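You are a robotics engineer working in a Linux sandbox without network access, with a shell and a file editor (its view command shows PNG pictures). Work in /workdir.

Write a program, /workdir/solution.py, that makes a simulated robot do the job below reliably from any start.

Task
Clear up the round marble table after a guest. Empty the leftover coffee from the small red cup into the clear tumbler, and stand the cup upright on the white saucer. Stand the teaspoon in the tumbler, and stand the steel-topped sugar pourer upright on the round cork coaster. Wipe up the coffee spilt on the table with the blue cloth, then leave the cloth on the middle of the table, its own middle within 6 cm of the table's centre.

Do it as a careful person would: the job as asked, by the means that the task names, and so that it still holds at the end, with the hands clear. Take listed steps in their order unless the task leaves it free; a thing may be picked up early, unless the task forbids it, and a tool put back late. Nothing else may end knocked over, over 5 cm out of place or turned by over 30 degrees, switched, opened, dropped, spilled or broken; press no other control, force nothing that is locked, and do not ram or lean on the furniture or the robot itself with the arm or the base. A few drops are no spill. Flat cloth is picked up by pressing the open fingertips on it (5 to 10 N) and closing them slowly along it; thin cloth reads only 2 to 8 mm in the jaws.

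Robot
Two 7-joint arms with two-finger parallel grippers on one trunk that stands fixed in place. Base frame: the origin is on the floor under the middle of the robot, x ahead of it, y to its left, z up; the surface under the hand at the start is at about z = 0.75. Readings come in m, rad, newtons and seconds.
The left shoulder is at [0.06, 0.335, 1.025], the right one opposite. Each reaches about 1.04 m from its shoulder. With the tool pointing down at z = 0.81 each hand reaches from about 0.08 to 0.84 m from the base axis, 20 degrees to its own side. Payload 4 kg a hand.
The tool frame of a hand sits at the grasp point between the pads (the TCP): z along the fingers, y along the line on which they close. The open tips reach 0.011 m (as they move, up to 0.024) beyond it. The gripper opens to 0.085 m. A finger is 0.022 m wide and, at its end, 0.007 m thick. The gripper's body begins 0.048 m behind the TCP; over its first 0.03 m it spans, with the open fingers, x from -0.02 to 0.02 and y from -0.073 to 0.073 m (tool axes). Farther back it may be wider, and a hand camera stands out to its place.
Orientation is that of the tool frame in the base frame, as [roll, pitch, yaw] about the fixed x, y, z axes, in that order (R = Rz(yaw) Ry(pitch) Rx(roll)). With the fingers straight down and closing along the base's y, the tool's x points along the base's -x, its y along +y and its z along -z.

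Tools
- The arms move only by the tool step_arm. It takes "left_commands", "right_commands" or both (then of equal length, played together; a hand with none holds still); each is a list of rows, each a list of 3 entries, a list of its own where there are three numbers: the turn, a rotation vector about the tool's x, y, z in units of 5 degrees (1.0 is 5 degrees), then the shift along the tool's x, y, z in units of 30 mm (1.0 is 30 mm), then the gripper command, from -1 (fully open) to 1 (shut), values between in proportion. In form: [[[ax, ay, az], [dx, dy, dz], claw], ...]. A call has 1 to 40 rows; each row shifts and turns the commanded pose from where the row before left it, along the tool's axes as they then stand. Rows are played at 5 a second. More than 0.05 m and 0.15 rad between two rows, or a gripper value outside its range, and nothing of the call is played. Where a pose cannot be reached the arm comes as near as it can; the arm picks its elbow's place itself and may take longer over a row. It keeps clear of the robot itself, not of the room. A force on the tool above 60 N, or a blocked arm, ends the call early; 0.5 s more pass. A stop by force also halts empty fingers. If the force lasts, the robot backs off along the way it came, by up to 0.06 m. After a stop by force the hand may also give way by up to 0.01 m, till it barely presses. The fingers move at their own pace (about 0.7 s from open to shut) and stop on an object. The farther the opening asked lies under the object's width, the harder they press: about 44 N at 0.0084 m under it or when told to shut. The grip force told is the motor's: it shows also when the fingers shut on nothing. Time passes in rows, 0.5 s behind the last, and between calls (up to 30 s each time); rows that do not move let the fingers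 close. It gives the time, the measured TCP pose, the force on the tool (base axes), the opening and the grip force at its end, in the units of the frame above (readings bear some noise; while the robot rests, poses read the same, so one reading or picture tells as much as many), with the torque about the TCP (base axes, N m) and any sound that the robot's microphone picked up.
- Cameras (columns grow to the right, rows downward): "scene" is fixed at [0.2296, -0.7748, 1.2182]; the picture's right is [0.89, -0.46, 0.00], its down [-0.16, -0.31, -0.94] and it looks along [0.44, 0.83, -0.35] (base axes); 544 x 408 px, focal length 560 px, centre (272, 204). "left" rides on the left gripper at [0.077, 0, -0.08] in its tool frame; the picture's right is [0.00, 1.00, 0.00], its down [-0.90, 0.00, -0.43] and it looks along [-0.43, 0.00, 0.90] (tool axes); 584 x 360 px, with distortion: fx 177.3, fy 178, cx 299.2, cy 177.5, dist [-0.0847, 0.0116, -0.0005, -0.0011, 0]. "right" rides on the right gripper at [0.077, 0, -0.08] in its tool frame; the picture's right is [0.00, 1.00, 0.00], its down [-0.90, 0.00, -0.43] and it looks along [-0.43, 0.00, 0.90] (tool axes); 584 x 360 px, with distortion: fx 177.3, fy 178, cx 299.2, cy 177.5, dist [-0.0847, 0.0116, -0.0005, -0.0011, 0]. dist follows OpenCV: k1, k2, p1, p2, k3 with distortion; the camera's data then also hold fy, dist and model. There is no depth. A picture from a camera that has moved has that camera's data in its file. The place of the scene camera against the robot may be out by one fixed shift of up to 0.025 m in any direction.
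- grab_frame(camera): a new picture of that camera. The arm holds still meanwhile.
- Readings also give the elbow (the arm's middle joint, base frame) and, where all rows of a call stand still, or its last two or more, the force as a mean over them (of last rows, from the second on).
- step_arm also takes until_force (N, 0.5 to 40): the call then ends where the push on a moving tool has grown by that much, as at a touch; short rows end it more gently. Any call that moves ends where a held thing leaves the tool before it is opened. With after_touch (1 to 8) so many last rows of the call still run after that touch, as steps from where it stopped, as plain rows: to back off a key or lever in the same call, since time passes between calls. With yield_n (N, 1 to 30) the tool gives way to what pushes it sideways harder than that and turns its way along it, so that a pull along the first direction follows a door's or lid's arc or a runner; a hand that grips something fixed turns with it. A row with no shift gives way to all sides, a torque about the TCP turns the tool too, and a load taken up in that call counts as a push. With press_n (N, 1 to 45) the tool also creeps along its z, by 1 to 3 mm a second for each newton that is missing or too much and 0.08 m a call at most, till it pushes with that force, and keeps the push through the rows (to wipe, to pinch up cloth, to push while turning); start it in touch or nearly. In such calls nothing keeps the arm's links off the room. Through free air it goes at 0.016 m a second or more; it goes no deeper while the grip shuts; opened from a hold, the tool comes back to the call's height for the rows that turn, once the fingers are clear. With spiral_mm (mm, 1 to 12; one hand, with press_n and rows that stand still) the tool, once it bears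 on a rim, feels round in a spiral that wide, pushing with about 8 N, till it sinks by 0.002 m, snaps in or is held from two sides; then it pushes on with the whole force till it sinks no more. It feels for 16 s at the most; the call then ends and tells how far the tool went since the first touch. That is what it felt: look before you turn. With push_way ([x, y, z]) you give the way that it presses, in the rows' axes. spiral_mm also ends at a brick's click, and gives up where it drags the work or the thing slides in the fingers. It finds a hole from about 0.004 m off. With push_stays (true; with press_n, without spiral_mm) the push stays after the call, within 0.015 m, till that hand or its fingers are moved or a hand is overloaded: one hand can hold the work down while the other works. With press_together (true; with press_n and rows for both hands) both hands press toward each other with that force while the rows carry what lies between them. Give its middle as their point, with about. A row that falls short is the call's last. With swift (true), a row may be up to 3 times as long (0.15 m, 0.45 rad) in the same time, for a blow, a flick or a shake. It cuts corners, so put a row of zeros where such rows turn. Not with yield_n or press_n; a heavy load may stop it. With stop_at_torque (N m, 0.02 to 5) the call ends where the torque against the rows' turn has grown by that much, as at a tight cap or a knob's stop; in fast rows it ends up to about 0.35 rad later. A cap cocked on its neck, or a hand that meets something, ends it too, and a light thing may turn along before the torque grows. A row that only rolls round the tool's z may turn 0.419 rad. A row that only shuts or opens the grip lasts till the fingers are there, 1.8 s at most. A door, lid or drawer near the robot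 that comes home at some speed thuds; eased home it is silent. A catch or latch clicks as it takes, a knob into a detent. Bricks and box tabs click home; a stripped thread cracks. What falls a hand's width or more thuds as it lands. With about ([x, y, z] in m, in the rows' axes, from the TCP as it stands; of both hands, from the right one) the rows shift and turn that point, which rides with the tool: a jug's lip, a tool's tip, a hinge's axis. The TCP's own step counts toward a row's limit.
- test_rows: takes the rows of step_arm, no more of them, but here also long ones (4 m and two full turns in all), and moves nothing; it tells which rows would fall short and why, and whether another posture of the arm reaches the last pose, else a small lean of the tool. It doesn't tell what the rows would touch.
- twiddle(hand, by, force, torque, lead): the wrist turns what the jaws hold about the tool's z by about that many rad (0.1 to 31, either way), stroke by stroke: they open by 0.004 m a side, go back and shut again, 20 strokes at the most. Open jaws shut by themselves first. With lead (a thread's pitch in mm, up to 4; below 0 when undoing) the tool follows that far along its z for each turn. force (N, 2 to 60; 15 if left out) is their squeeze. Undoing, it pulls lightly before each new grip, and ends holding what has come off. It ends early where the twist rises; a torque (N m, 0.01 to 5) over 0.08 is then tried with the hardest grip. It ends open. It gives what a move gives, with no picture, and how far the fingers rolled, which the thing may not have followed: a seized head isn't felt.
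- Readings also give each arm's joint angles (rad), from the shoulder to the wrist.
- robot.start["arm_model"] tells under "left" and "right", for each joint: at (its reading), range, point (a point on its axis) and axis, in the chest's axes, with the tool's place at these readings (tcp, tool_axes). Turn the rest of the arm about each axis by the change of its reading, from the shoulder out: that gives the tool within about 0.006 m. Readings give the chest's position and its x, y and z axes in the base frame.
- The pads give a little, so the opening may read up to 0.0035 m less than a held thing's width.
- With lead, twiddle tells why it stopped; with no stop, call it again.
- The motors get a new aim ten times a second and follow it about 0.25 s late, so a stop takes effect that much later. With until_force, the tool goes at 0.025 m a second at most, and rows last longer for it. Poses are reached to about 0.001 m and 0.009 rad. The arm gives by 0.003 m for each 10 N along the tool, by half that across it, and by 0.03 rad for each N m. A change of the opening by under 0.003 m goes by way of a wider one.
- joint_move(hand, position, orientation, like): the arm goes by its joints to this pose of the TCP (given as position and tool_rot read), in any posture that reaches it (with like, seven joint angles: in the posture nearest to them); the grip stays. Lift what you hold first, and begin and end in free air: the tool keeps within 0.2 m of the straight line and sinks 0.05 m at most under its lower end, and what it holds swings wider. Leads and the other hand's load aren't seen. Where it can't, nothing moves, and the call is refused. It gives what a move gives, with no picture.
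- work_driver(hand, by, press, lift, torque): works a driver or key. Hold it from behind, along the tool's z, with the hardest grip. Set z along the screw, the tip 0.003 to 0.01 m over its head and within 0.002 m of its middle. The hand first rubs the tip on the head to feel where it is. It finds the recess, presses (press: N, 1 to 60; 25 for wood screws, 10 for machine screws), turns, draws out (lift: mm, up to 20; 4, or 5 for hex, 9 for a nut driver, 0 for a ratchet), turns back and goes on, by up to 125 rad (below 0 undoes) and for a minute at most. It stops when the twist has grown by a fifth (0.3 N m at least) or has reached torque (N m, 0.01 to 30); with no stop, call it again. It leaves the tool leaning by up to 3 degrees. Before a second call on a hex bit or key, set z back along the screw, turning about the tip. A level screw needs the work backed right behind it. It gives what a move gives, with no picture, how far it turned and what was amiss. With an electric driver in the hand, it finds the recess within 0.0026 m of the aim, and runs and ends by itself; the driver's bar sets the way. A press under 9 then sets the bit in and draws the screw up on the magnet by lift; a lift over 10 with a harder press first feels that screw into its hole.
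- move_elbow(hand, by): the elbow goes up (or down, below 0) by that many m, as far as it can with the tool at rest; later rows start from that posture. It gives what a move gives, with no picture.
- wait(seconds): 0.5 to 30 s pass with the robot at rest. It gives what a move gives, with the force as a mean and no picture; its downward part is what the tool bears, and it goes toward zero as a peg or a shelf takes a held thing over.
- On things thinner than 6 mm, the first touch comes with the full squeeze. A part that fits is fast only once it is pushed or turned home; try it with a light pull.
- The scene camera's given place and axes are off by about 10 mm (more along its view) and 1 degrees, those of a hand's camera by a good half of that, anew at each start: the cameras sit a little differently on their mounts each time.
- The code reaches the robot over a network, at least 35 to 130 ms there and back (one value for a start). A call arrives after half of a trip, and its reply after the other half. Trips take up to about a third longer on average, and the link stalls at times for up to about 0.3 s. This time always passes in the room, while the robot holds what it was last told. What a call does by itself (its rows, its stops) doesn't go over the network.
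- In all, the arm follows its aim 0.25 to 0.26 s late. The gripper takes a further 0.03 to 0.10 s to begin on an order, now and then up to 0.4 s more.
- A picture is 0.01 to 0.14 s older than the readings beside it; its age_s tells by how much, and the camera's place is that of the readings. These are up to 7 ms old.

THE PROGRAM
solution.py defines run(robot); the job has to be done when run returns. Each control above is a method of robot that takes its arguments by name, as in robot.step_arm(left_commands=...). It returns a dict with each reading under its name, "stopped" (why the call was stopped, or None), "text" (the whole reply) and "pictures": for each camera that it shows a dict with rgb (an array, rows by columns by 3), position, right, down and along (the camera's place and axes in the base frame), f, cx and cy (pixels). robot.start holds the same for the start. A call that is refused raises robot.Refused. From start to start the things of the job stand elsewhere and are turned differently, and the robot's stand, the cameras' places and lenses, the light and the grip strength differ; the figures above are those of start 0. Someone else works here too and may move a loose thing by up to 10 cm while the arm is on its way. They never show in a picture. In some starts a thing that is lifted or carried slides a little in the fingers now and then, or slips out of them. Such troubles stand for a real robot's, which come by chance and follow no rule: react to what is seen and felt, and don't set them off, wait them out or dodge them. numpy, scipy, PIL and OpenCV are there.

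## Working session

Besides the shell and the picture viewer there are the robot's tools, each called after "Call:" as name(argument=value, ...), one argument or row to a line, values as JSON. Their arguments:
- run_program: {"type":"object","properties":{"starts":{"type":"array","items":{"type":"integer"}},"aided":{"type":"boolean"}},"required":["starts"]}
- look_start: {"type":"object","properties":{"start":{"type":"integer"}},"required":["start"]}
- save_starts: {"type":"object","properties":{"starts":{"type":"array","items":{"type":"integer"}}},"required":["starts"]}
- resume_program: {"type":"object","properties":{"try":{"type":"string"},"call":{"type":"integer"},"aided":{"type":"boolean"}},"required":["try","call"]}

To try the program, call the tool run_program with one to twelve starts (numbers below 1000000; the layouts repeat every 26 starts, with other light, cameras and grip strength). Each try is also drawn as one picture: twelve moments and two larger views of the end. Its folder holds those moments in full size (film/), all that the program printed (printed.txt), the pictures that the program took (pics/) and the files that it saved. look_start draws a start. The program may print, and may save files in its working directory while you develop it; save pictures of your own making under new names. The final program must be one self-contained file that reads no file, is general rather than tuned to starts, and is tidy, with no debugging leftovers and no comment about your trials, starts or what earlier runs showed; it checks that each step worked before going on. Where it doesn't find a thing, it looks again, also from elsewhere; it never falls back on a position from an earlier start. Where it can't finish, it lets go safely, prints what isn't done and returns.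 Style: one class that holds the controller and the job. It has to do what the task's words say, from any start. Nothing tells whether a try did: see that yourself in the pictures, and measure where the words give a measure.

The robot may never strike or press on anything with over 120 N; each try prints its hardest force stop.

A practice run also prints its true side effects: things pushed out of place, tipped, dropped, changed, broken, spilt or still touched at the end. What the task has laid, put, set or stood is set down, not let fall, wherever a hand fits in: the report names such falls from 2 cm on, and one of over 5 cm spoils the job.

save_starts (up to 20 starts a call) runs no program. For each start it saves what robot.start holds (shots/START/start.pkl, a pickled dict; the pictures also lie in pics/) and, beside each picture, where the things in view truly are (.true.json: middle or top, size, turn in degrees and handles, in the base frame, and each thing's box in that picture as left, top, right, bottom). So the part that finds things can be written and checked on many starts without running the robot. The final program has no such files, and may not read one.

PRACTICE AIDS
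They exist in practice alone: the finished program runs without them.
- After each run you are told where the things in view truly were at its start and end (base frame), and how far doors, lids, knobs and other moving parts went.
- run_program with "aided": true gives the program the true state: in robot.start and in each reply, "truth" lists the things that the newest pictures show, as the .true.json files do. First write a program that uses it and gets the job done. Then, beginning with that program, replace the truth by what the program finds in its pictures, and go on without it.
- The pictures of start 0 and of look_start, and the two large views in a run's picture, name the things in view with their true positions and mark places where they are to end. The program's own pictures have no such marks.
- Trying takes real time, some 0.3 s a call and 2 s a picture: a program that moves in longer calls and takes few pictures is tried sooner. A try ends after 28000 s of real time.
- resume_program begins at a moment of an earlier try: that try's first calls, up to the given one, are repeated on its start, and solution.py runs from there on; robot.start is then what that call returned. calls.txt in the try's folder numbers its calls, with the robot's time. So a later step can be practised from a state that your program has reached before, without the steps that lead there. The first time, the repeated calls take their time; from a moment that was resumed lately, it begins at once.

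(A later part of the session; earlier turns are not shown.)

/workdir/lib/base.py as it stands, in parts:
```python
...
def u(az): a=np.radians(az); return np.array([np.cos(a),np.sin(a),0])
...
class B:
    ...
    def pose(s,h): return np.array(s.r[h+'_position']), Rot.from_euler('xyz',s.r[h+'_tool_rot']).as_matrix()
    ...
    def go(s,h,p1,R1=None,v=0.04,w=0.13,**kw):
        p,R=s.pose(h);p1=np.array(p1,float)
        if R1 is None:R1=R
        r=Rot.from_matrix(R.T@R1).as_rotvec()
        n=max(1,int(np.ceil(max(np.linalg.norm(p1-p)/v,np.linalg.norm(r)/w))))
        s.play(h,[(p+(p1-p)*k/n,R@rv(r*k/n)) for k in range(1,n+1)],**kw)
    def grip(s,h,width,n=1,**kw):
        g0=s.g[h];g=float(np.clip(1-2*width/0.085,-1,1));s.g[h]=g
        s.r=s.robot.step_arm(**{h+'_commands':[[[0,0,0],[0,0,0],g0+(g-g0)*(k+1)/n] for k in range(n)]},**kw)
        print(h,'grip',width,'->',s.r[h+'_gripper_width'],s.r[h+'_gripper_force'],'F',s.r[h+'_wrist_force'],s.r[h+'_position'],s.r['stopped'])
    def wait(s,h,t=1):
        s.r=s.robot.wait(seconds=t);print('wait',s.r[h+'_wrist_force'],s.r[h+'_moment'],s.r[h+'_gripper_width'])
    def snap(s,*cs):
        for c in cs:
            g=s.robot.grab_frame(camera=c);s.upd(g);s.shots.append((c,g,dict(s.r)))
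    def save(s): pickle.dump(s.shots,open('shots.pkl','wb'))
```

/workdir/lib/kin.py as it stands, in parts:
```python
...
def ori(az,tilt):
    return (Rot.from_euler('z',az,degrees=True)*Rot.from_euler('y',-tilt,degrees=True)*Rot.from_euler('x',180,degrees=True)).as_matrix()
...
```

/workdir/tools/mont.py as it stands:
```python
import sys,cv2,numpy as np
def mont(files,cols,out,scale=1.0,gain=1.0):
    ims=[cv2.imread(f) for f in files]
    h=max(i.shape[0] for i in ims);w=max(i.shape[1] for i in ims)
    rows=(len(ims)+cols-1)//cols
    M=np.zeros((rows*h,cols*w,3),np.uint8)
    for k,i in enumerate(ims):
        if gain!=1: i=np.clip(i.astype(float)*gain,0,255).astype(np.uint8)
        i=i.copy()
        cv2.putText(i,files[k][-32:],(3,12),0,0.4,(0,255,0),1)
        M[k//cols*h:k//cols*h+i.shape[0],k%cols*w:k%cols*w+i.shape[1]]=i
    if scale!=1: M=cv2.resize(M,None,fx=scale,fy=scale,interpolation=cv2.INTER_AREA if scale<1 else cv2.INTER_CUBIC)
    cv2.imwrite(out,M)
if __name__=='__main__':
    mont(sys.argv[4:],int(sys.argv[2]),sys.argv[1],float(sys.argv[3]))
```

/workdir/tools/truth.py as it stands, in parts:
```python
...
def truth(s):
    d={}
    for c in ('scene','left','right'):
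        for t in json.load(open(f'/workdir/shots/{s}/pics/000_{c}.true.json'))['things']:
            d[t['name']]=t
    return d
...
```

Call:
run_program(
  starts=[0],
  aided=true,
)

```text
start 0: the program crashed; ended at 49 s after 42 calls; force stops 0; side effects: espresso cup tipped; espresso cup is still touched; picture: runs/003_start0/film.png
truly, at the start (base frame, m): espresso cup middle [0.608, -0.295, 0.778], turned 150.0 degrees; tumbler middle [0.618, -0.113, 0.796], turned 118.0 degrees; saucer middle [0.773, -0.195, 0.76], turned -6.0 degrees; teaspoon middle [0.461, -0.126, 0.757], turned -157.0 degrees; sugar pourer middle [0.739, 0.284, 0.817], turned -174.0 degrees; coaster middle [0.611, 0.222, 0.753], turned 6.0 degrees; microfibre cloth middle [0.426, 0.197, 0.757]; round marble table top [0.603, 0.05, 0.75], turned -90.0 degrees
truly, at the end (base frame, m): espresso cup middle [0.58, -0.14, 0.895], turned 133.0 degrees; tumbler middle [0.618, -0.113, 0.796], turned 118.0 degrees; saucer middle [0.773, -0.195, 0.76], turned -6.0 degrees; teaspoon middle [0.461, -0.126, 0.757], turned -157.0 degrees; sugar pourer middle [0.739, 0.284, 0.817], turned -174.0 degrees; coaster middle [0.611, 0.222, 0.753], turned 6.0 degrees; microfibre cloth middle [0.426, 0.197, 0.757]; round marble table top [0.603, 0.05, 0.75], turned -90.0 degrees; bamboo lid middle [0.85, 0.05, 0.834], turned -90.0 degrees; tissue middle [0.846, 0.05, 0.818]; tissue box middle [0.85, 0.05, 0.791], turned -90.0 degrees
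51.0, 'tilt': 0, 'foot_top_z': [0.85, 0.906], 'handles': [[0.576, -0.275, 0.886]]}
right t 31.2 p [ 0.5828 -0.1354  0.8956] err [-0.0016  0.0011 -0.0004] [0.0002 0.0014 0.0064] F [-1.1, -0.7, -1.3] M [0.0, -0.05, 0.0] w 0.0599 40.0 None q [0.555, 0.613, -0.208, 1.927, 1.447, 0.784, -2.239] []
right t 33.2 p [ 0.5812 -0.1392  0.8937] err [ 0.0002 -0.0003 -0.0002] [-0.      0.0062  0.0032] F [0.1, -1.0, -1.0] M [0.04, 0.06, 0.01] w 0.0599 40.0 None q [0.48, 0.782, -0.344, 1.447, 0.915, 1.237, -1.368] []
wait [-0.4, -0.5, -1.3] [0.03, 0.0, -0.03] 0.0599
right t 36.8 p [ 0.5823 -0.1388  0.8948] err [ 0.0002 -0.0007  0.0001] [-0.0005 -0.0028 -0.0048] F [0.5, 0.3, -0.9] M [0.01, 0.02, 0.05] w 0.0599 40.0 None q [0.51, 0.925, -0.34, 1.166, 0.838, 1.522, -1.105] []
wait [0.2, 0.0, -1.1] [0.02, -0.02, 0.03] 0.0599
right t 40.4 p [ 0.5851 -0.1346  0.8984] err [0.0002 0.0015 0.0003] [0.0039 0.0031 0.003 ] F [0.9, -0.4, -0.1] M [0.01, -0.02, 0.01] w 0.0599 40.1 None q [0.567, 1.117, -0.302, 0.796, 0.826, 1.847, -0.81] []
wait [0.2, -0.2, -0.3] [0.0, 0.02, 0.01] 0.0599
right t 44.2 p [ 0.5891 -0.1335  0.9001] err [-0.0003 -0.0004 -0.0003] [-0.0182 -0.024  -0.0175] F [-0.9, -0.1, 0.2] M [0.07, 0.01, -0.01] w 0.0599 39.8 None q [0.721, 1.321, 0.342, 0.403, 0.401, 2.049, -0.372] []
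wait [0.1, 0.4, -1.3] [0.0, -0.02, 0.0] 0.0599
right t 47.1 p [ 0.5892 -0.1339  0.9   ] err [-0.0059 -0.0048 -0.001 ] [-0.1599 -0.169  -0.1672] F [0.7, 0.6, -1.1] M [0.0, 0.03, 0.03] w 0.0599 39.7 None q [0.759, 1.346, 0.609, 0.389, 0.183, 2.049, -0.302] []
wait [0.0, -1.0, -0.4] [0.02, 0.04, -0.02] 0.0599
Traceback (most recent call last):
  File "solution.py", line 25, in run
    b.play('right',[at(t) for t in np.linspace(th,t1,7)[1:]]);th=t1;b.snap('left','right');b.wait('right')
    ~~~~~~^^^^^^^^^^^^^^^^^^^^^^^^^^^^^^^^^^^^^^^^^^^^^^^^^^^
  File "/workdir/lib/base.py", line 21, in play
    s.r=s.robot.step_arm(**{h+'_commands':s.rows(h,poses[i:i+40])},**kw)
        ~~~~~~~~~~~~~~~~^^^^^^^^^^^^^^^^^^^^^^^^^^^^^^^^^^^^^^^^^^^^^^^^
Refused: row 1 steps farther than a row can; nothing moved
```

```bash
cd /workdir/runs/003_start0/; head -16 printed.txt | cut -c1-260; cd pics; ls *.png | tr '\n' ' '; python3 /workdir/tools/mont.py /workdir/view/a.png 3 1.1 $(ls *.png | tail -n +4 | head -18)
```

```text
left t 3.2 p [0.4501 0.2505 1.1   ] err [0.0001 0.0005 0.    ] [ 0.0006 -0.      0.0048] F [-0.3, 0.2, 1.0] M [-0.01, 0.0, -0.02] w 0.0851 0.1 None q [0.019, 0.213, -0.23, 1.449, 0.049, 1.484, 1.318] []
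left t 5.7 p [0.4994 0.2501 1.05  ] err [-0.0006  0.0001  0.    ] [ 0.0002  0.0031 -0.0023] F [0.4, 0.5, 0.2] M [0.03, -0.02, -0.03] w 0.0851 0.1 None q [-0.012, 0.127, -0.098, 1.772, -0.166, 0.935, 0.52] []
left t 8.4 p [0.6204 0.0977 0.9211] err [ 0.0004 -0.0023  0.0011] [ 0.003  -0.005  -0.0012] F [-0.5, -1.0, -0.8] M [-0.05, -0.02, -0.01] w 0.0851 0.1 None q [-0.651, 1.257, -0.993, 1.592, -0.665, 0.667, 2.149] []
right t 11.7 p [ 0.4492 -0.2514  1.0493] err [-0.0008 -0.0014 -0.0007] [-0.0066  0.002   0.0002] F [0.1, 0.0, 0.1] M [0.05, -0.02, -0.01] w 0.0855 0.0 None q [-0.059, 0.246, -0.328, 1.58, 0.08, 1.337, 1.293] []
right t 17.4 p [ 0.5017 -0.2695  0.9505] err [0.0017 0.0005 0.0005] [-0.0023 -0.0036  0.0039] F [-0.3, -0.7, 0.4] M [0.03, -0.01, 0.02] w 0.0855 0.0 None q [0.545, 0.195, 0.161, 2.402, 1.948, 0.391, -2.412] []
right t 18.9 p [ 0.5543 -0.2736  0.8456] err [-0.0005  0.0021 -0.001 ] [-0.0021 -0.0016 -0.0035] F [-0.4, 0.3, -0.2] M [-0.01, -0.06, -0.02] w 0.0855 0.0 None q [0.407, 0.613, -0.026, 2.288, 2.14, 0.646, -2.847] []
wait [0.2, 1.0, 0.1] [-0.01, -0.01, -0.01] 0.0855
right t 22.4 p [ 0.6074 -0.2953  0.7898] err [-0.0006 -0.0003 -0.0002] [-0.0001 -0.0016 -0.0035] F [0.4, -0.4, -0.8] M [0.01, -0.01, -0.04] w 0.0855 0.1 None q [0.176, 0.815, -0.183, 2.154, 2.271, 0.747, -2.824] []
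right grip 0.05 -> 0.0599 40.4 F [-1.3, 0.1, 0.8] [0.608, -0.2957, 0.7905] None
right t 26.9 p [ 0.6077 -0.2954  0.8901] err [-0.0003 -0.0004  0.0001] [0.0006 0.002  0.0014] F [0.3, -0.6, -1.8] M [0.03, 0.03, 0.0] w 0.0599 40.3 None q [0.236, 0.538, -0.098, 2.124, 1.923, 0.529, -2.45] []
wait [-0.2, 0.1, -1.9] [0.0, 0.0, 0.01] 0.0599
{'name': 'espresso cup', 'centre': [0.609, -0.294, 0.878], 'size': [0.084, 0.06, 0.056], 'yaw': 151.0, 'tilt': 0, 'foot_top_z': [0.85, 0.906], 'handles': [[0.576, -0.275, 0.886]]}
right t 31.2 p [ 0.5828 -0.1354  0.8956] err [-0.0016  0.0011 -0.0004] [0.0002 0.0014 0.0064] F [-1.1, -0.7, -1.3] M [0.0, -0.05, 0.0] w 0.0599 40.0 None q [0.555, 0.613, -0.208, 1.927, 1.447, 0.784, -2.239] []
right t 33.2 p [ 0.5812 -0.1392  0.8937] err [ 0.0002 -0.0003 -0.0002] [-0.      0.0062  0.0032] F [0.1, -1.0, -1.0] M [0.04, 0.06, 0.01] w 0.0599 40.0 None q [0.48, 0.782, -0.344, 1.447, 0.915, 1.237, -1.368] []
wait [-0.4, -0.5, -1.3] [0.03, 0.0, -0.03] 0.0599
right t 36.8 p [ 0.5823 -0.1388  0.8948] err [ 0.0002 -0.0007  0.0001] [-0.0005 -0.0028 -0.0048] F [0.5, 0.3, -0.9] M [0.01, 0.02, 0.05] w 0.0599 40.0 None q [0.51, 0.925, -0.34, 1.166, 0.838, 1.522, -1.105] []
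000_left.png 000_right.png 000_scene.png 005_left.png 011_right.png 014_right.png 016_scene.png 018_right.png 022_right.png 023_left.png 025_right.png 026_left.png 028_left.png 029_right.png 033_left.png 034_right.png 038_left.png 039_right.png 042_left.png 043_right.png 047_left.png 048_right.png 
```

View /workdir/view/a.png

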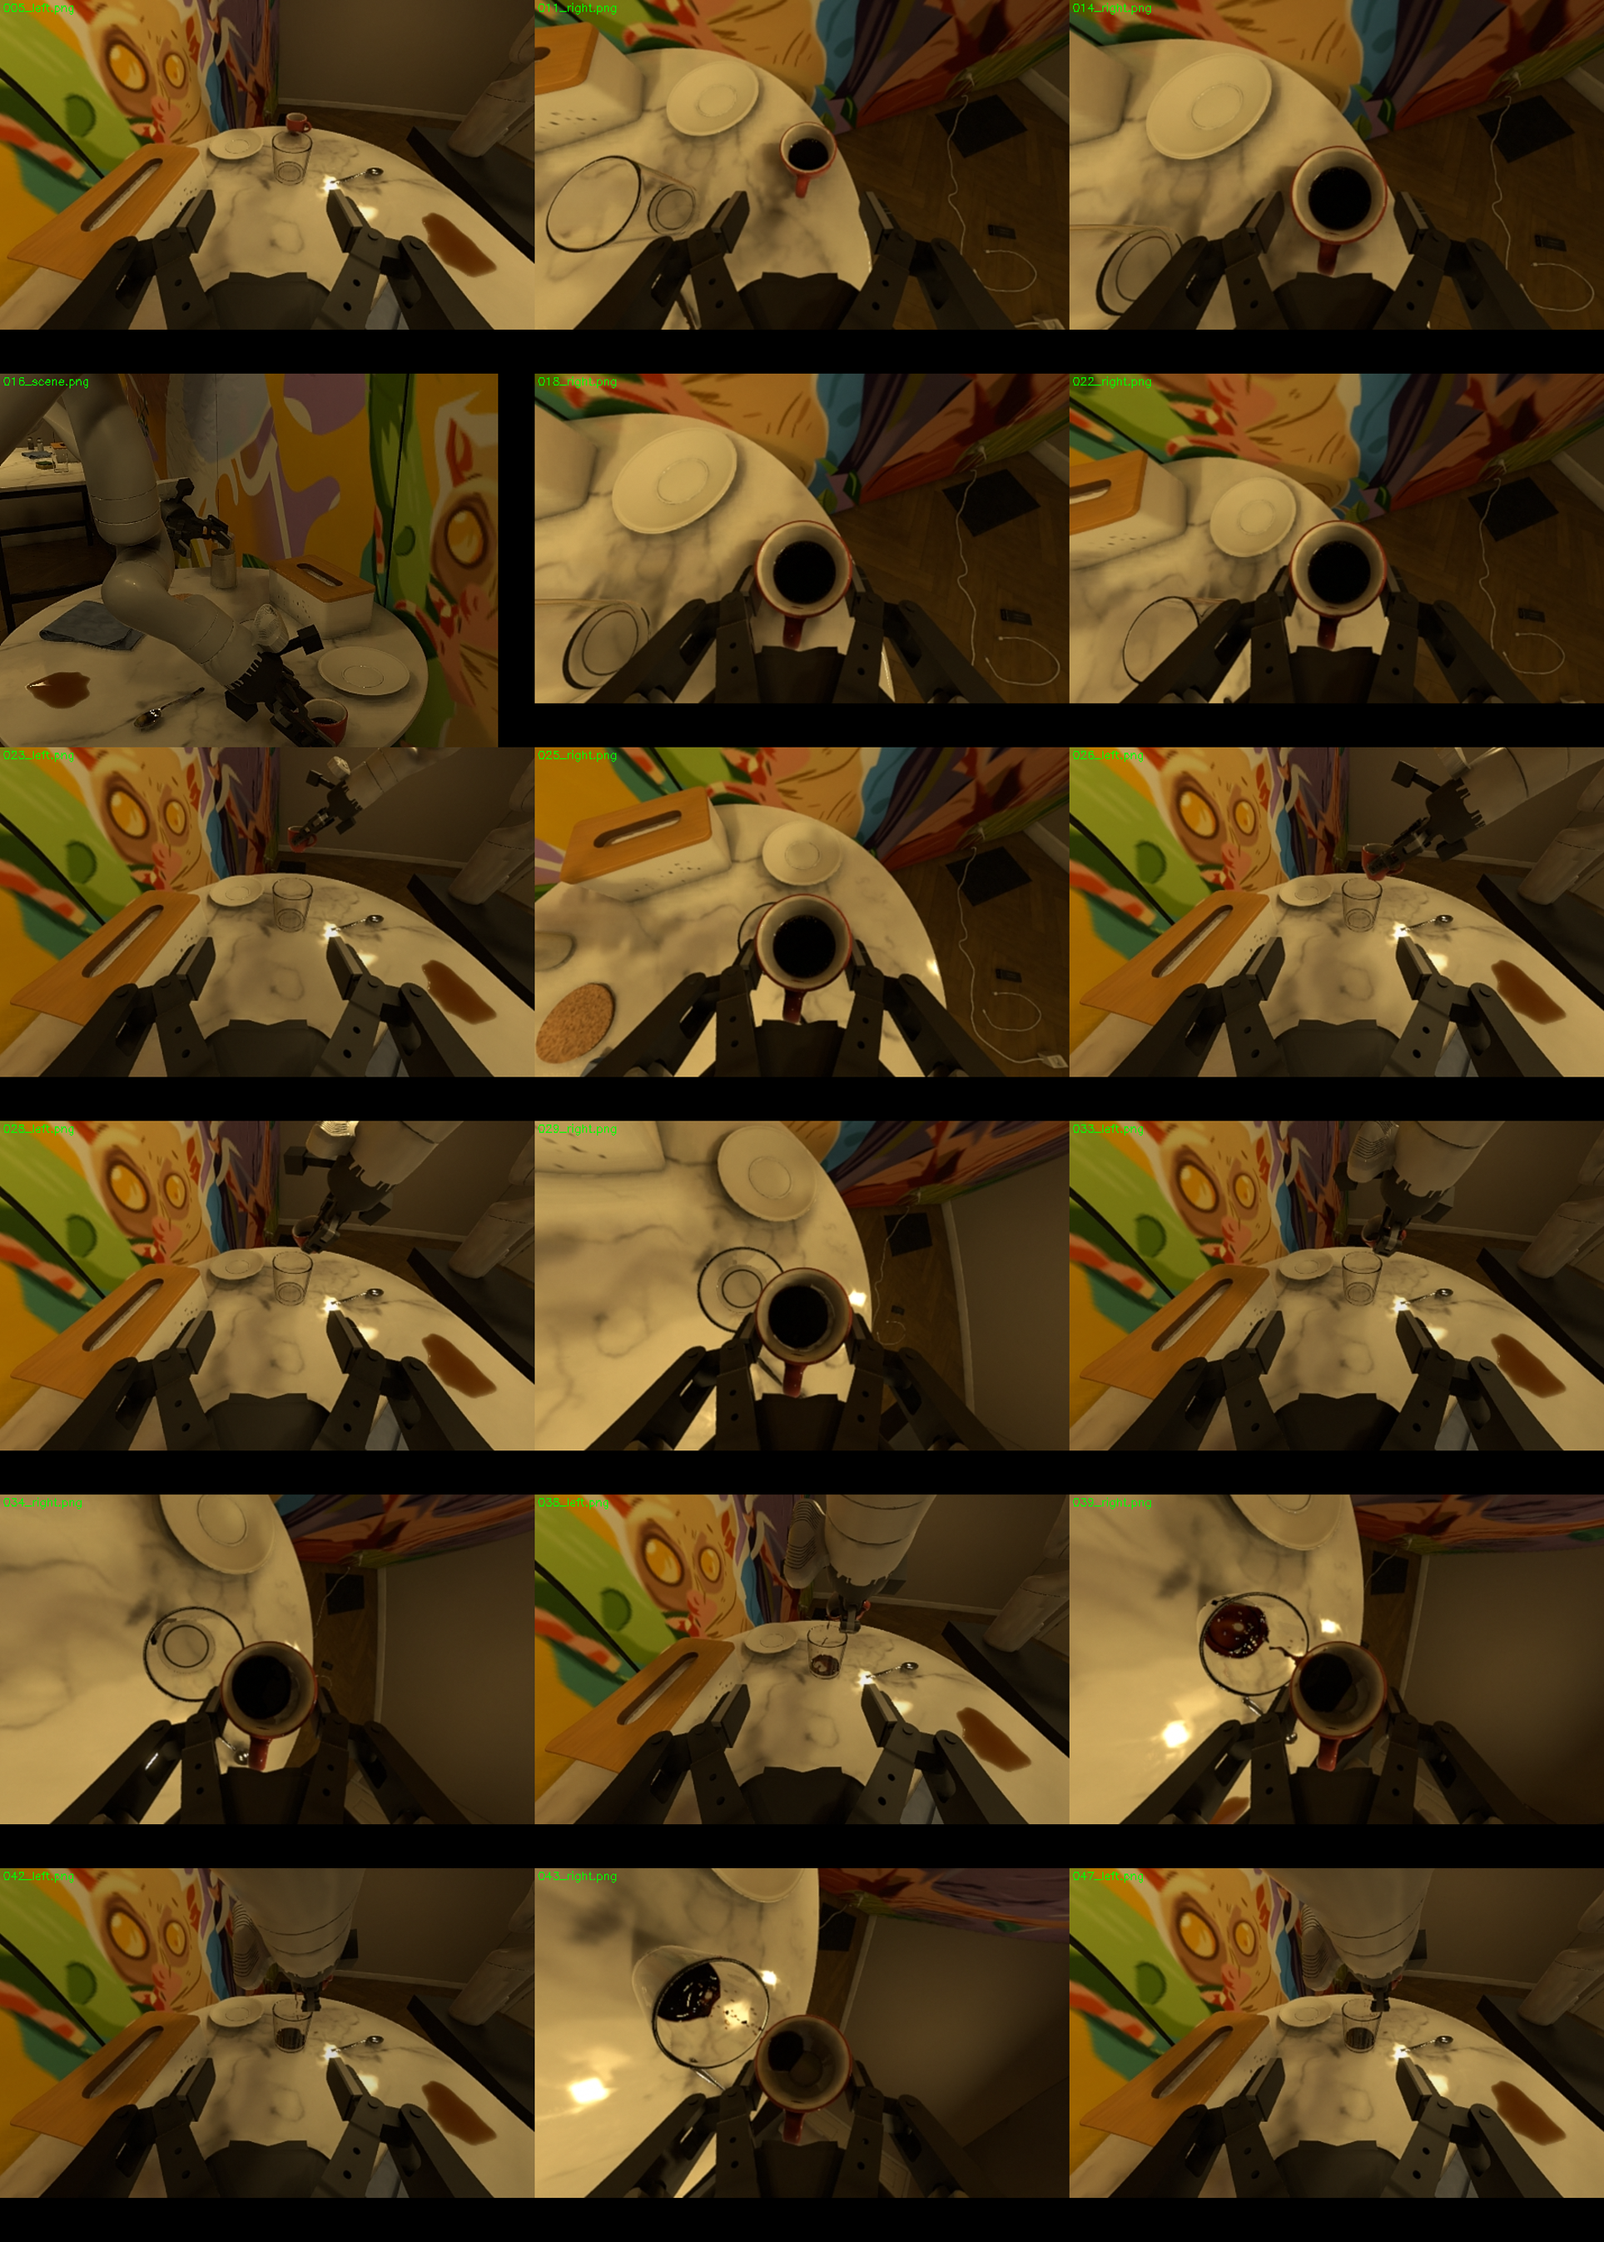

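```bash
cd /workdir; cat > lib/cam.py <<'E'
import numpy as np,json,cv2
def load(f):
    c={k:(np.array(v) if isinstance(v,list) else v) for k,v in json.load(open(f.replace('.png','.json'))).items()}
    c['rgb']=cv2.imread(f)[...,::-1].copy();return c
def proj(c,P):
    d=np.asarray(P,float)-c['position'];z=d@c['along'];x=d@c['right']/z;y=d@c['down']/z
    if 'dist' in c:
        k1,k2,p1,p2,k3=c['dist'];r=x*x+y*y;g=1+r*(k1+r*(k2+r*k3))
        x,y=x*g+2*p1*x*y+p2*(r+2*x*x),y*g+p1*(r+2*y*y)+2*p2*x*y
    return np.stack([c['f']*x+c['cx'],c.get('fy',c['f'])*y+c['cy']],-1)
def ortho(c,o,a,b,w,h,res):
    X,Y=np.meshgrid(np.arange(w[0],w[1],res),np.arange(h[0],h[1],res))
    uv=proj(c,o+X[...,None]*a+Y[...,None]*b).astype(np.float32)
    return cv2.remap(c['rgb'],uv[...,0],uv[...,1],cv2.INTER_CUBIC)
def grid(im,w,h,res,step=0.02):
    im=im.copy()
    for x in np.arange(np.ceil(w[0]/step)*step,w[1],step):
        i=int(round((x-w[0])/res));im[:,i:i+1]=im[:,i:i+1]*.6+np.array([0,90,0]);cv2.putText(im,'%d'%round(x*1000),(i,10),0,.33,(255,255,0))
    for x in np.arange(np.ceil(h[0]/step)*step,h[1],step):
        i=int(round((x-h[0])/res));im[i:i+1]=im[i:i+1]*.6+np.array([0,90,0]);cv2.putText(im,'%d'%round(x*1000),(0,i),0,.33,(255,255,0))
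    return im
E
cat > /tmp/t.py <<'E'
import sys;sys.path.insert(0,'/workdir/lib')
from cam import *;from kin import *
g=lambda im:(255*(im/255.)**0.55).astype(np.uint8)
R=ori(-20,45)
out=[]
for f,p in (('016_scene',[0.6074,-0.2953,0.7898]),('026_left',[0.5828,-0.1354,0.8956])):
    c=load(f'/workdir/runs/003_start0/pics/{f}.png');w=(-.34,.06);h=(-.12,.12)
    out.append(grid(g(ortho(c,np.array(p),R[:,2],-R[:,0],w,h,.0005)),w,h,.0005))
top=np.hstack(out)
out=[]
for s,n,p in ((1,'p',[0.776,0.341]),(8,'p',None),(4,'c',[.56,-.219]),(0,'t',[.618,-.113])):
    sys.path.insert(0,'/workdir/tools');from truth import truth
    if p is None:p=truth(s)['sugar pourer']['centre'][:2]
    c=load(f'/workdir/shots/{s}/pics/000_scene.png');o=np.array([*p,.75]);d=o-c['position'];d[2]=0;d/=np.linalg.norm(d);a=np.cross(d,[0,0,1])
    w=(-.08,.08);h=(-.17,.05)
    out.append(grid(g(ortho(c,o,a,np.array([0,0,-1.]),w,h,.0004)),w,h,.0004))
bot=np.hstack(out);W=min(top.shape[1],bot.shape[1])
cv2.imwrite('/workdir/view/a.png',np.vstack([top[:,:W],bot[:,:W]])[...,::-1])
E
python3 /tmp/t.py
```

```text
(no output)
```

View /workdir/view/a.png

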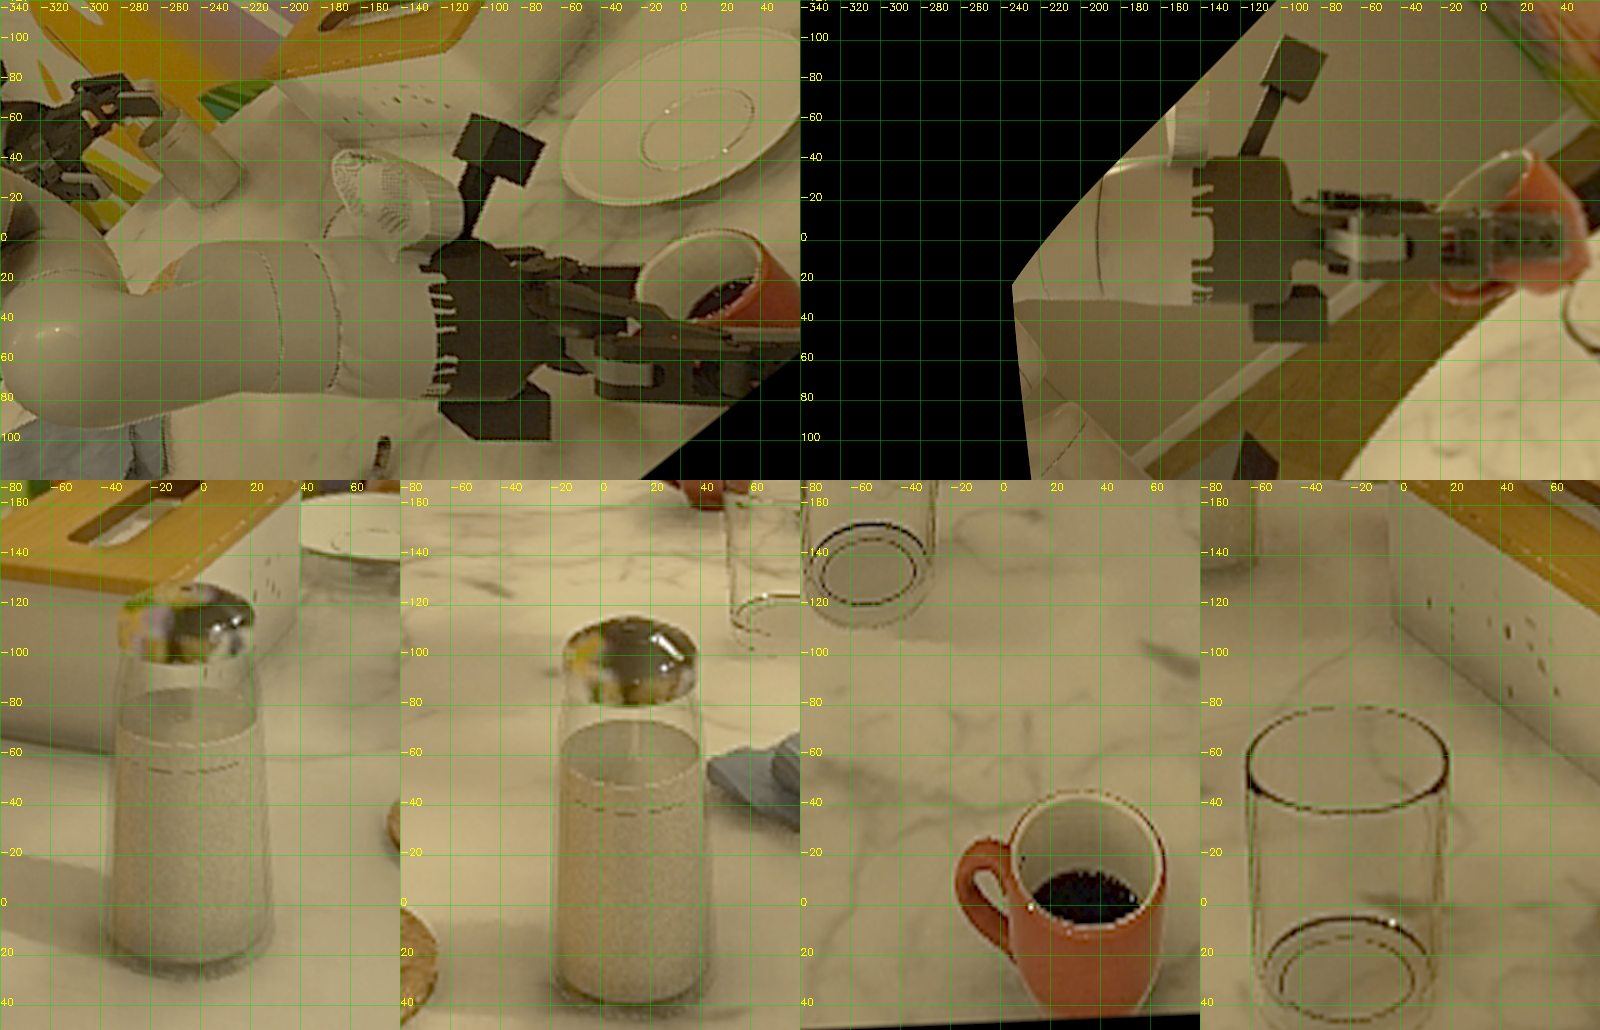

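```bash
cd /workdir; cat > solution.py <<'E'
import sys;sys.path.insert(0,'/workdir/lib')
from base import *
def run(robot):
    b=B(robot);T=b.T
    C=lambda n:np.array(T[n]['centre'])
    tum=C('tumbler');sp=C('teaspoon');yaw=T['teaspoon']['yaw'];po=C('sugar pourer');co=C('coaster');cl=C('microfibre cloth')
    b.go('left',[0.45,0.25,1.1],ori(-90,0)); b.go('left',[0.5,0.25,1.05],ori(-30,20))
    b.go('left',[0.47,0.03,0.82],ori(-80,65)); b.snap('left')
    b.go('right',[0.45,-0.25,1.05],ori(90,0)); 
    R=ori(yaw+180,0);g=sp-0.05*u(yaw);g[2]=0.776
    b.grip('right',0.035)
    b.go('right',g+Z*0.15,R);b.go('right',g+Z*0.03,R);b.snap('right')
    b.go('right',g-Z*0.02,R,v=0.003,until_force=3);b.snap('left');b.wait('right')
    b.go('right',b.pose('right')[0]+Z*0.004,R);b.wait('right')
    b.grip('right',0.0,5);b.snap('right','left');print(T['teaspoon']);g=b.pose('right')[0]
    b.go('right',g+Z*0.05,v=0.015);b.wait('right');b.snap('right','left');print(T['teaspoon'])
    b.go('right',g+Z*0.22,v=0.03)
    R2=ori(0,70);s=-R2[:,0]
    tip=np.array([tum[0]-0.01,tum[1],0.86])
    b.go('right',tip-0.12*s,R2);b.snap('right','left');print(T['teaspoon'])
    tip[2]=0.785;b.go('right',tip-0.12*s,R2,v=0.015);b.snap('right','left')
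    tip[2]=0.75;b.go('right',tip-0.12*s,R2,v=0.003,until_force=2);b.snap('right','left');print(T['teaspoon'])
    b.grip('right',0.04,5);b.wait('right');b.snap('right','left');print(T['teaspoon'])
    b.go('right',b.pose('right')[0]-0.06*R2[:,2]+0.04*Z,v=0.02);b.grip('right',0.085);b.go('right',[0.4,-0.35,1.05],ori(0,30));b.snap('left','right');print(T['teaspoon'])
    # pourer
    b.go('left',[0.5,0.2,1.0],ori(-10,40))
    R=ori(-5,40);g=po.copy();g[2]=0.853
    b.go('left',g-0.09*R[:,2],R);b.snap('left');b.go('left',g,R,v=0.015);b.snap('left');b.grip('left',0,5);b.snap('left')
    b.go('left',g+Z*0.04,v=0.01);b.wait('left');b.snap('left','scene');print(T['sugar pourer'])
    g2=co.copy();g2[2]=0.859
    b.go('left',g2+Z*0.03,v=0.02);b.snap('left');b.go('left',g2-Z*0.02,v=0.003,until_force=4);b.wait('left');b.grip('left',0.085,5)
    b.go('left',g2-0.1*R[:,2],v=0.02);b.snap('left');print(T['sugar pourer'])
    # cloth
    R=ori(-45,0);g=cl.copy();g[2]=0.8
    b.go('left',g+Z*0.15,R);b.snap('left');b.go('left',g,R);g[2]=0.75
    b.go('left',g,R,v=0.004,until_force=4);b.wait('left')
    b.grip('left',0.085,4,press_n=7);b.grip('left',0,12,press_n=7);b.snap('left','scene')
    g=b.pose('left')[0];b.go('left',g+Z*0.03,v=0.01);b.snap('scene');b.go('left',g+Z*0.13,v=0.02);b.wait('left');b.snap('left','scene','right');print(T['microfibre cloth'])
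    b.save()
E
```

```text
(no output)
```

Call:
run_program(
  starts=[0],
  aided=true,
)

```text
start 0: the program ran to its end; ended at 96 s after 74 calls; force stops 0; side effects: tissue box cloth is still touched; tissue box cloth was laid on the spill, not wiped over it; picture: runs/004_start0/film.png
truly, at the start (base frame, m): espresso cup middle [0.608, -0.295, 0.778], turned 150.0 degrees; tumbler middle [0.618, -0.113, 0.796], turned 118.0 degrees; saucer middle [0.773, -0.195, 0.76], turned -6.0 degrees; teaspoon middle [0.461, -0.126, 0.757], turned -157.0 degrees; sugar pourer middle [0.739, 0.284, 0.817], turned -174.0 degrees; coaster middle [0.611, 0.222, 0.753], turned 6.0 degrees; microfibre cloth middle [0.426, 0.197, 0.757]; round marble table top [0.603, 0.05, 0.75], turned -90.0 degrees
truly, at the end (base frame, m): espresso cup middle [0.608, -0.295, 0.778], turned 150.0 degrees; tumbler middle [0.618, -0.113, 0.796], turned 118.0 degrees; saucer middle [0.773, -0.195, 0.76], turned -6.0 degrees; teaspoon middle [0.46, -0.125, 0.757], turned -157.0 degrees; sugar pourer middle [0.61, 0.223, 0.823], turned -174.0 degrees; coaster middle [0.611, 0.222, 0.753], turned 6.0 degrees; microfibre cloth middle [0.428, 0.197, 0.881]; round marble table top [0.603, 0.05, 0.75], turned -90.0 degrees
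.922, -1.107, 2.094, -1.122, -0.881, 1.319] ["stopped in row 12 (left hand): the force on the tool changed by as much as was asked; the commanded pose now lies on the row's line, as far along as the tool got"]
wait [-0.6, -0.8, -3.3] [-0.04, 0.04, -0.04] 0.0588
left grip 0.085 -> 0.0847 0.0 F [-0.9, -0.1, -0.1] [0.6115, 0.2225, 0.8584] None
left t 77.4 p [0.5462 0.2265 0.9363] err [-0.0008 -0.0011  0.0007] [-0.0012 -0.001   0.    ] F [-0.6, -0.2, -0.2] M [0.03, -0.04, -0.01] w 0.0847 0.1 None q [-0.597, 0.656, -1.281, 2.21, -1.382, -0.81, 1.389] []
{'name': 'sugar pourer', 'centre': [0.61, 0.223, 0.823], 'size': [0.068, 0.068, 0.135], 'yaw': -174.0, 'tilt': 0, 'foot_top_z': [0.756, 0.891]}
left t 79.9 p [0.4262 0.1978 0.9498] err [ 0.0002  0.0008 -0.0002] [ 0.0016 -0.003  -0.0056] F [0.2, -0.1, 0.0] M [0.04, 0.02, 0.02] w 0.0847 0.2 None q [-0.511, 0.885, -1.595, 1.812, -2.246, -1.433, 2.669] []
left t 81.4 p [0.4264 0.1974 0.8   ] err [0.0004 0.0004 0.    ] [ 0.0036  0.005  -0.0036] F [-0.3, 0.1, 0.6] M [0.01, 0.02, 0.01] w 0.0847 0.0 None q [-0.412, 1.089, -1.328, 1.997, -1.946, -1.178, 2.482] []
left t 84.1 p [0.4261 0.197  0.768 ] err [0.0001 0.     0.018 ] [-0.0066 -0.002   0.0074] F [0.3, 1.1, 2.1] M [-0.04, 0.02, 0.0] w 0.0853 1.4 stopped in row 11 (left hand): the force on the tool changed by as much as was asked; the commanded pose now lies on the row's line, as far along as the tool got q [-0.384, 1.129, -1.257, 2.026, -1.859, -1.119, 2.416] ["stopped in row 11 (left hand): the force on the tool changed by as much as was asked; the commanded pose now lies on the row's line, as far along as the tool got"]
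wait [-0.4, 0.3, 3.3] [-0.02, 0.05, -0.03] 0.0853
left grip 0.085 -> 0.0855 1.9 F [0.5, 0.9, 6.2] [0.4263, 0.197, 0.7673] None
left grip 0 -> 0.0109 40.7 F [-0.8, -0.1, 9.3] [0.4268, 0.1967, 0.7823] None
left t 92.4 p [0.426  0.1969 0.809 ] err [-0.0008  0.0002 -0.0033] [-0.     0.003  0.001] F [0.4, -1.1, -0.8] M [-0.02, -0.01, 0.0] w 0.0103 37.8 None q [-0.412, 1.056, -1.326, 1.997, -1.974, -1.166, 2.484] []
left t 94.3 p [0.4267 0.1974 0.912 ] err [-0.0001  0.0007 -0.0003] [ 0.0022 -0.      0.    ] F [0.0, -0.5, -0.7] M [-0.02, 0.03, 0.0] w 0.0103 38.2 None q [-0.485, 0.913, -1.511, 1.871, -2.197, -1.346, 2.625] []
wait [0.5, -0.3, -0.8] [-0.02, 0.01, -0.01] 0.0103
{'name': 'microfibre cloth', 'centre': [0.428, 0.197, 0.881], 'corners': [[0.52, 0.16, 0.837], [0.409, 0.284, 0.858], [0.336, 0.196, 0.862], [0.488, 0.113, 0.857]], 'top_z': 0.925}
```

```bash
cd /workdir/runs/004_start0/; sed -e 's/stopped in row \([0-9]*\).*as far along as the tool got q/STOP\1 q/; s/\["stopped.*//' printed.txt | sed -n 5,42p | cut -c1-250; cd pics; ls *.png | tr '\n' ' '
```

```text
right grip 0.035 -> 0.0358 0.1 F [-0.4, 0.0, 0.0] [0.4495, -0.251, 1.0496] None
right t 15.5 p [ 0.5078 -0.1052  0.9251] err [ 0.0008  0.0013 -0.0009] [-0.0004  0.002   0.0036] F [0.2, -0.4, -1.4] M [-0.01, 0.0, -0.01] w 0.0358 0.0 None q [0.398, 0.564, -0.105, 1.494, 0.065, 1.087, -0.11] []
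right t 16.7 p [ 0.5078 -0.1055  0.8061] err [0.0008 0.001  0.0001] [-0.0006 -0.002   0.0056] F [0.4, -1.5, 0.1] M [0.02, -0.02, -0.03] w 0.0358 0.0 None q [0.407, 0.731, -0.089, 1.632, 0.086, 0.78, -0.127] []
right t 20.3 p [ 0.5059 -0.1077  0.773 ] err [-0.0011 -0.0012  0.017 ] [ 0.0004  0.     -0.0034] F [-0.3, -0.5, 1.2] M [-0.01, -0.01, 0.02] w 0.0358 0.1 STOP14 q [0.41, 0.785, -0.08, 1.662, 0.089, 0.698, -0.138] 
wait [0.4, 0.3, -0.9] [-0.01, -0.01, 0.04] 0.0358
right t 22.8 p [ 0.5059 -0.1072  0.7772] err [-0.0001  0.0004  0.0002] [ 0.0004 -0.002  -0.0034] F [-0.4, 0.7, -0.6] M [0.0, 0.0, 0.04] w 0.0358 0.2 None q [0.41, 0.777, -0.08, 1.66, 0.089, 0.705, -0.138] []
wait [0.0, 0.4, -0.2] [-0.02, 0.03, 0.02] 0.0358
right grip 0.0 -> 0.0001 34.0 F [-0.3, 0.0, 2.8] [0.5061, -0.1071, 0.7783] None
{'name': 'teaspoon', 'centre': [0.46, -0.125, 0.757], 'size': [0.14, 0.029, 0.014], 'yaw': -157.0, 'tilt': 1, 'foot_top_z': [0.75, 0.764], 'handles': [[0.478, -0.117, 0.757]]}
right t 27.6 p [ 0.5056 -0.1063  0.7906] err [-0.0005  0.0008 -0.0377] [ 0.    -0.003 -0.   ] F [-1.3, 1.1, 1.7] M [-0.07, 0.06, 0.0] w 0.0001 32.4 stopped in row 3 (right hand): the held thing left the tool; the commanded pose is now the measured on
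wait [-0.4, 0.3, 0.1] [0.01, -0.02, -0.03] 0.0001
{'name': 'teaspoon', 'centre': [0.46, -0.125, 0.757], 'size': [0.14, 0.029, 0.014], 'yaw': -157.0, 'tilt': 3, 'foot_top_z': [0.749, 0.765], 'handles': [[0.478, -0.117, 0.757]]}
right t 31.5 p [ 0.5052 -0.1075  0.9978] err [-0.0009 -0.0004 -0.0005] [-0.    -0.002  0.   ] F [-0.1, -0.5, -0.9] M [-0.04, 0.03, 0.0] w 0.0001 33.0 None q [0.394, 0.489, -0.108, 1.374, 0.054, 1.279, -0.108] []
right t 34.4 p [ 0.6505 -0.1125  0.9738] err [0.0015 0.0005 0.001 ] [-0.002   0.0017  0.0024] F [-0.3, -0.3, -0.3] M [0.02, -0.04, 0.04] w 0.0001 33.0 None q [1.414, 1.026, 1.281, 2.136, 0.18, -0.522, -1.159] []
{'name': 'teaspoon', 'centre': [0.46, -0.125, 0.757], 'size': [0.14, 0.029, 0.014], 'yaw': -157.0, 'tilt': 3, 'foot_top_z': [0.749, 0.765], 'handles': [[0.478, -0.117, 0.757]]}
right t 36.4 p [ 0.6485 -0.113   0.8966] err [-0.0005  0.     -0.0012] [ 0.0001 -0.0023  0.0031] F [0.2, 0.0, -0.4] M [0.01, 0.02, 0.03] w 0.0001 32.9 None q [1.377, 1.234, 1.183, 2.154, 0.009, -0.641, -1.19] []
right t 39.6 p [ 0.6486 -0.1127  0.8629] err [-0.0004  0.0003  0.0001] [ 0.0001 -0.0023  0.0031] F [0.6, -0.3, 0.3] M [-0.01, -0.04, 0.01] w 0.0001 33.0 None q [1.368, 1.328, 1.15, 2.142, -0.052, -0.672, -1.225] []
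{'name': 'teaspoon', 'centre': [0.46, -0.125, 0.757], 'size': [0.14, 0.029, 0.014], 'yaw': -157.0, 'tilt': 3, 'foot_top_z': [0.749, 0.765], 'handles': [[0.478, -0.117, 0.757]]}
right grip 0.04 -> 0.0401 0.0 F [-0.5, -0.2, 0.8] [0.6487, -0.1125, 0.8626] None
wait [0.2, -0.2, 0.8] [-0.01, 0.02, 0.01] 0.0401
{'name': 'teaspoon', 'centre': [0.46, -0.125, 0.757], 'size': [0.14, 0.029, 0.014], 'yaw': -157.0, 'tilt': 3, 'foot_top_z': [0.749, 0.765], 'handles': [[0.478, -0.117, 0.757]]}
right t 45.9 p [ 0.5909 -0.1132  0.9239] err [-0.0014 -0.0007  0.0008] [-0.0019 -0.      0.0007] F [1.2, 0.1, -0.1] M [-0.01, 0.0, 0.02] w 0.0401 0.0 None q [1.522, 1.155, 1.253, 2.3, 0.049, -0.634, -1.199] []
right grip 0.085 -> 0.0852 0.1 F [0.1, 0.4, -0.3] [0.5911, -0.113, 0.9239] None
right t 52.1 p [ 0.3989 -0.3488  1.0483] err [-0.0011  0.0012 -0.0017] [ 0.0014 -0.0064 -0.0017] F [0.9, 0.5, -0.2] M [-0.01, 0.03, 0.01] w 0.0852 0.0 None q [2.723, 0.279, 3.012, 2.218, -0.276, 0.705, 0.449] []
{'name': 'teaspoon', 'centre': [0.46, -0.125, 0.757], 'size': [0.14, 0.029, 0.014], 'yaw': -157.0, 'tilt': 3, 'foot_top_z': [0.749, 0.765], 'handles': [[0.478, -0.117, 0.757]]}
left t 55.1 p [0.4995 0.1995 1.0005] err [-0.0005 -0.0005  0.0005] [ 0.0005  0.0021 -0.0011] F [0.0, 0.9, -0.7] M [0.04, -0.03, 0.04] w 0.0851 0.2 None q [-0.806, 0.454, -1.534, 2.203, -1.731, -0.7, 1.677] []
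left t 57.7 p [0.6803 0.2895 0.9229] err [-0.0011  0.0005  0.001 ] [ 0.0008 -0.0019  0.001 ] F [0.4, 0.6, 0.2] M [0.0, 0.0, -0.03] w 0.0851 0.1 None q [-0.632, 0.846, -1.138, 1.852, -1.454, -0.693, 1.822] []
left t 59.8 p [0.74   0.2839 0.8519] err [ 0.001  -0.0001 -0.0011] [-0.0005 -0.0019  0.0025] F [0.0, 0.2, 0.2] M [0.01, -0.01, 0.01] w 0.0851 0.0 None q [-0.511, 1.033, -1.019, 1.696, -1.302, -0.674, 1.787] []
left grip 0 -> 0.0588 43.1 F [-0.3, -1.3, 0.4] [0.7401, 0.2839, 0.8527] None
left t 64.8 p [0.7397 0.285  0.8919] err [ 0.0007  0.001  -0.0011] [ 0.    -0.002 -0.   ] F [-0.2, 0.0, -4.9] M [0.0, 0.0, -0.04] w 0.0588 42.9 None q [-0.532, 0.97, -1.065, 1.672, -1.443, -0.688, 1.904] []
wait [-0.2, 0.2, -3.8] [0.0, 0.01, -0.03] 0.0588
{'name': 'sugar pourer', 'centre': [0.739, 0.285, 0.857], 'size': [0.068, 0.068, 0.135], 'yaw': -174.0, 'tilt': 0, 'foot_top_z': [0.789, 0.924]}
left t 68.8 p [0.6109 0.2225 0.8882] err [-0.0001  0.0005 -0.0008] [-0.0033  0.004  -0.0023] F [0.7, 0.1, -5.2] M [-0.01, 0.02, 0.03] w 0.0588 43.3 None q [-0.478, 0.845, -1.134, 2.073, -1.232, -0.841, 1.398] []
left t 72.0 p [0.6107 0.2227 0.8588] err [-0.0003  0.0007  0.0198] [0.0025 0.001  0.0008] F [-0.2, 0.0, -2.9] M [-0.06, -0.02, -0.02] w 0.0588 42.8 STOP12 q [-0.457, 0.922, -1.107, 2.094, -1.122, -0.881, 1.319] 
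wait [-0.6, -0.8, -3.3] [-0.04, 0.04, -0.04] 0.0588
left grip 0.085 -> 0.0847 0.0 F [-0.9, -0.1, -0.1] [0.6115, 0.2225, 0.8584] None
left t 77.4 p [0.5462 0.2265 0.9363] err [-0.0008 -0.0011  0.0007] [-0.0012 -0.001   0.    ] F [-0.6, -0.2, -0.2] M [0.03, -0.04, -0.01] w 0.0847 0.1 None q [-0.597, 0.656, -1.281, 2.21, -1.382, -0.81, 1.389] []
{'name': 'sugar pourer', 'centre': [0.61, 0.223, 0.823], 'size': [0.068, 0.068, 0.135], 'yaw': -174.0, 'tilt': 0, 'foot_top_z': [0.756, 0.891]}
000_left.png 000_right.png 000_scene.png 005_left.png 011_right.png 014_left.png 020_right.png 021_left.png 025_right.png 026_left.png 030_right.png 031_left.png 033_right.png 034_left.png 037_right.png 038_left.png 041_right.png 042_left.png 048_left.png 049_right.png 053_left.png 055_left.png 058_left.png 061_left.png 062_scene.png 064_left.png 071_left.png 073_left.png 081_left.png 082_scene.png 084_scene.png 087_left.png 088_scene.png 089_right.png 
```

```bash
cd /workdir/runs/004_start0/pics; python3 /workdir/tools/mont.py /workdir/view/a.png 3 1.0 005_left.png 011_right.png 014_left.png 020_right.png 021_left.png 053_left.png 055_left.png 061_left.png 064_left.png 073_left.png 081_left.png 082_scene.png 087_left.png 088_scene.png 089_right.png
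```

```text
(no output)
```

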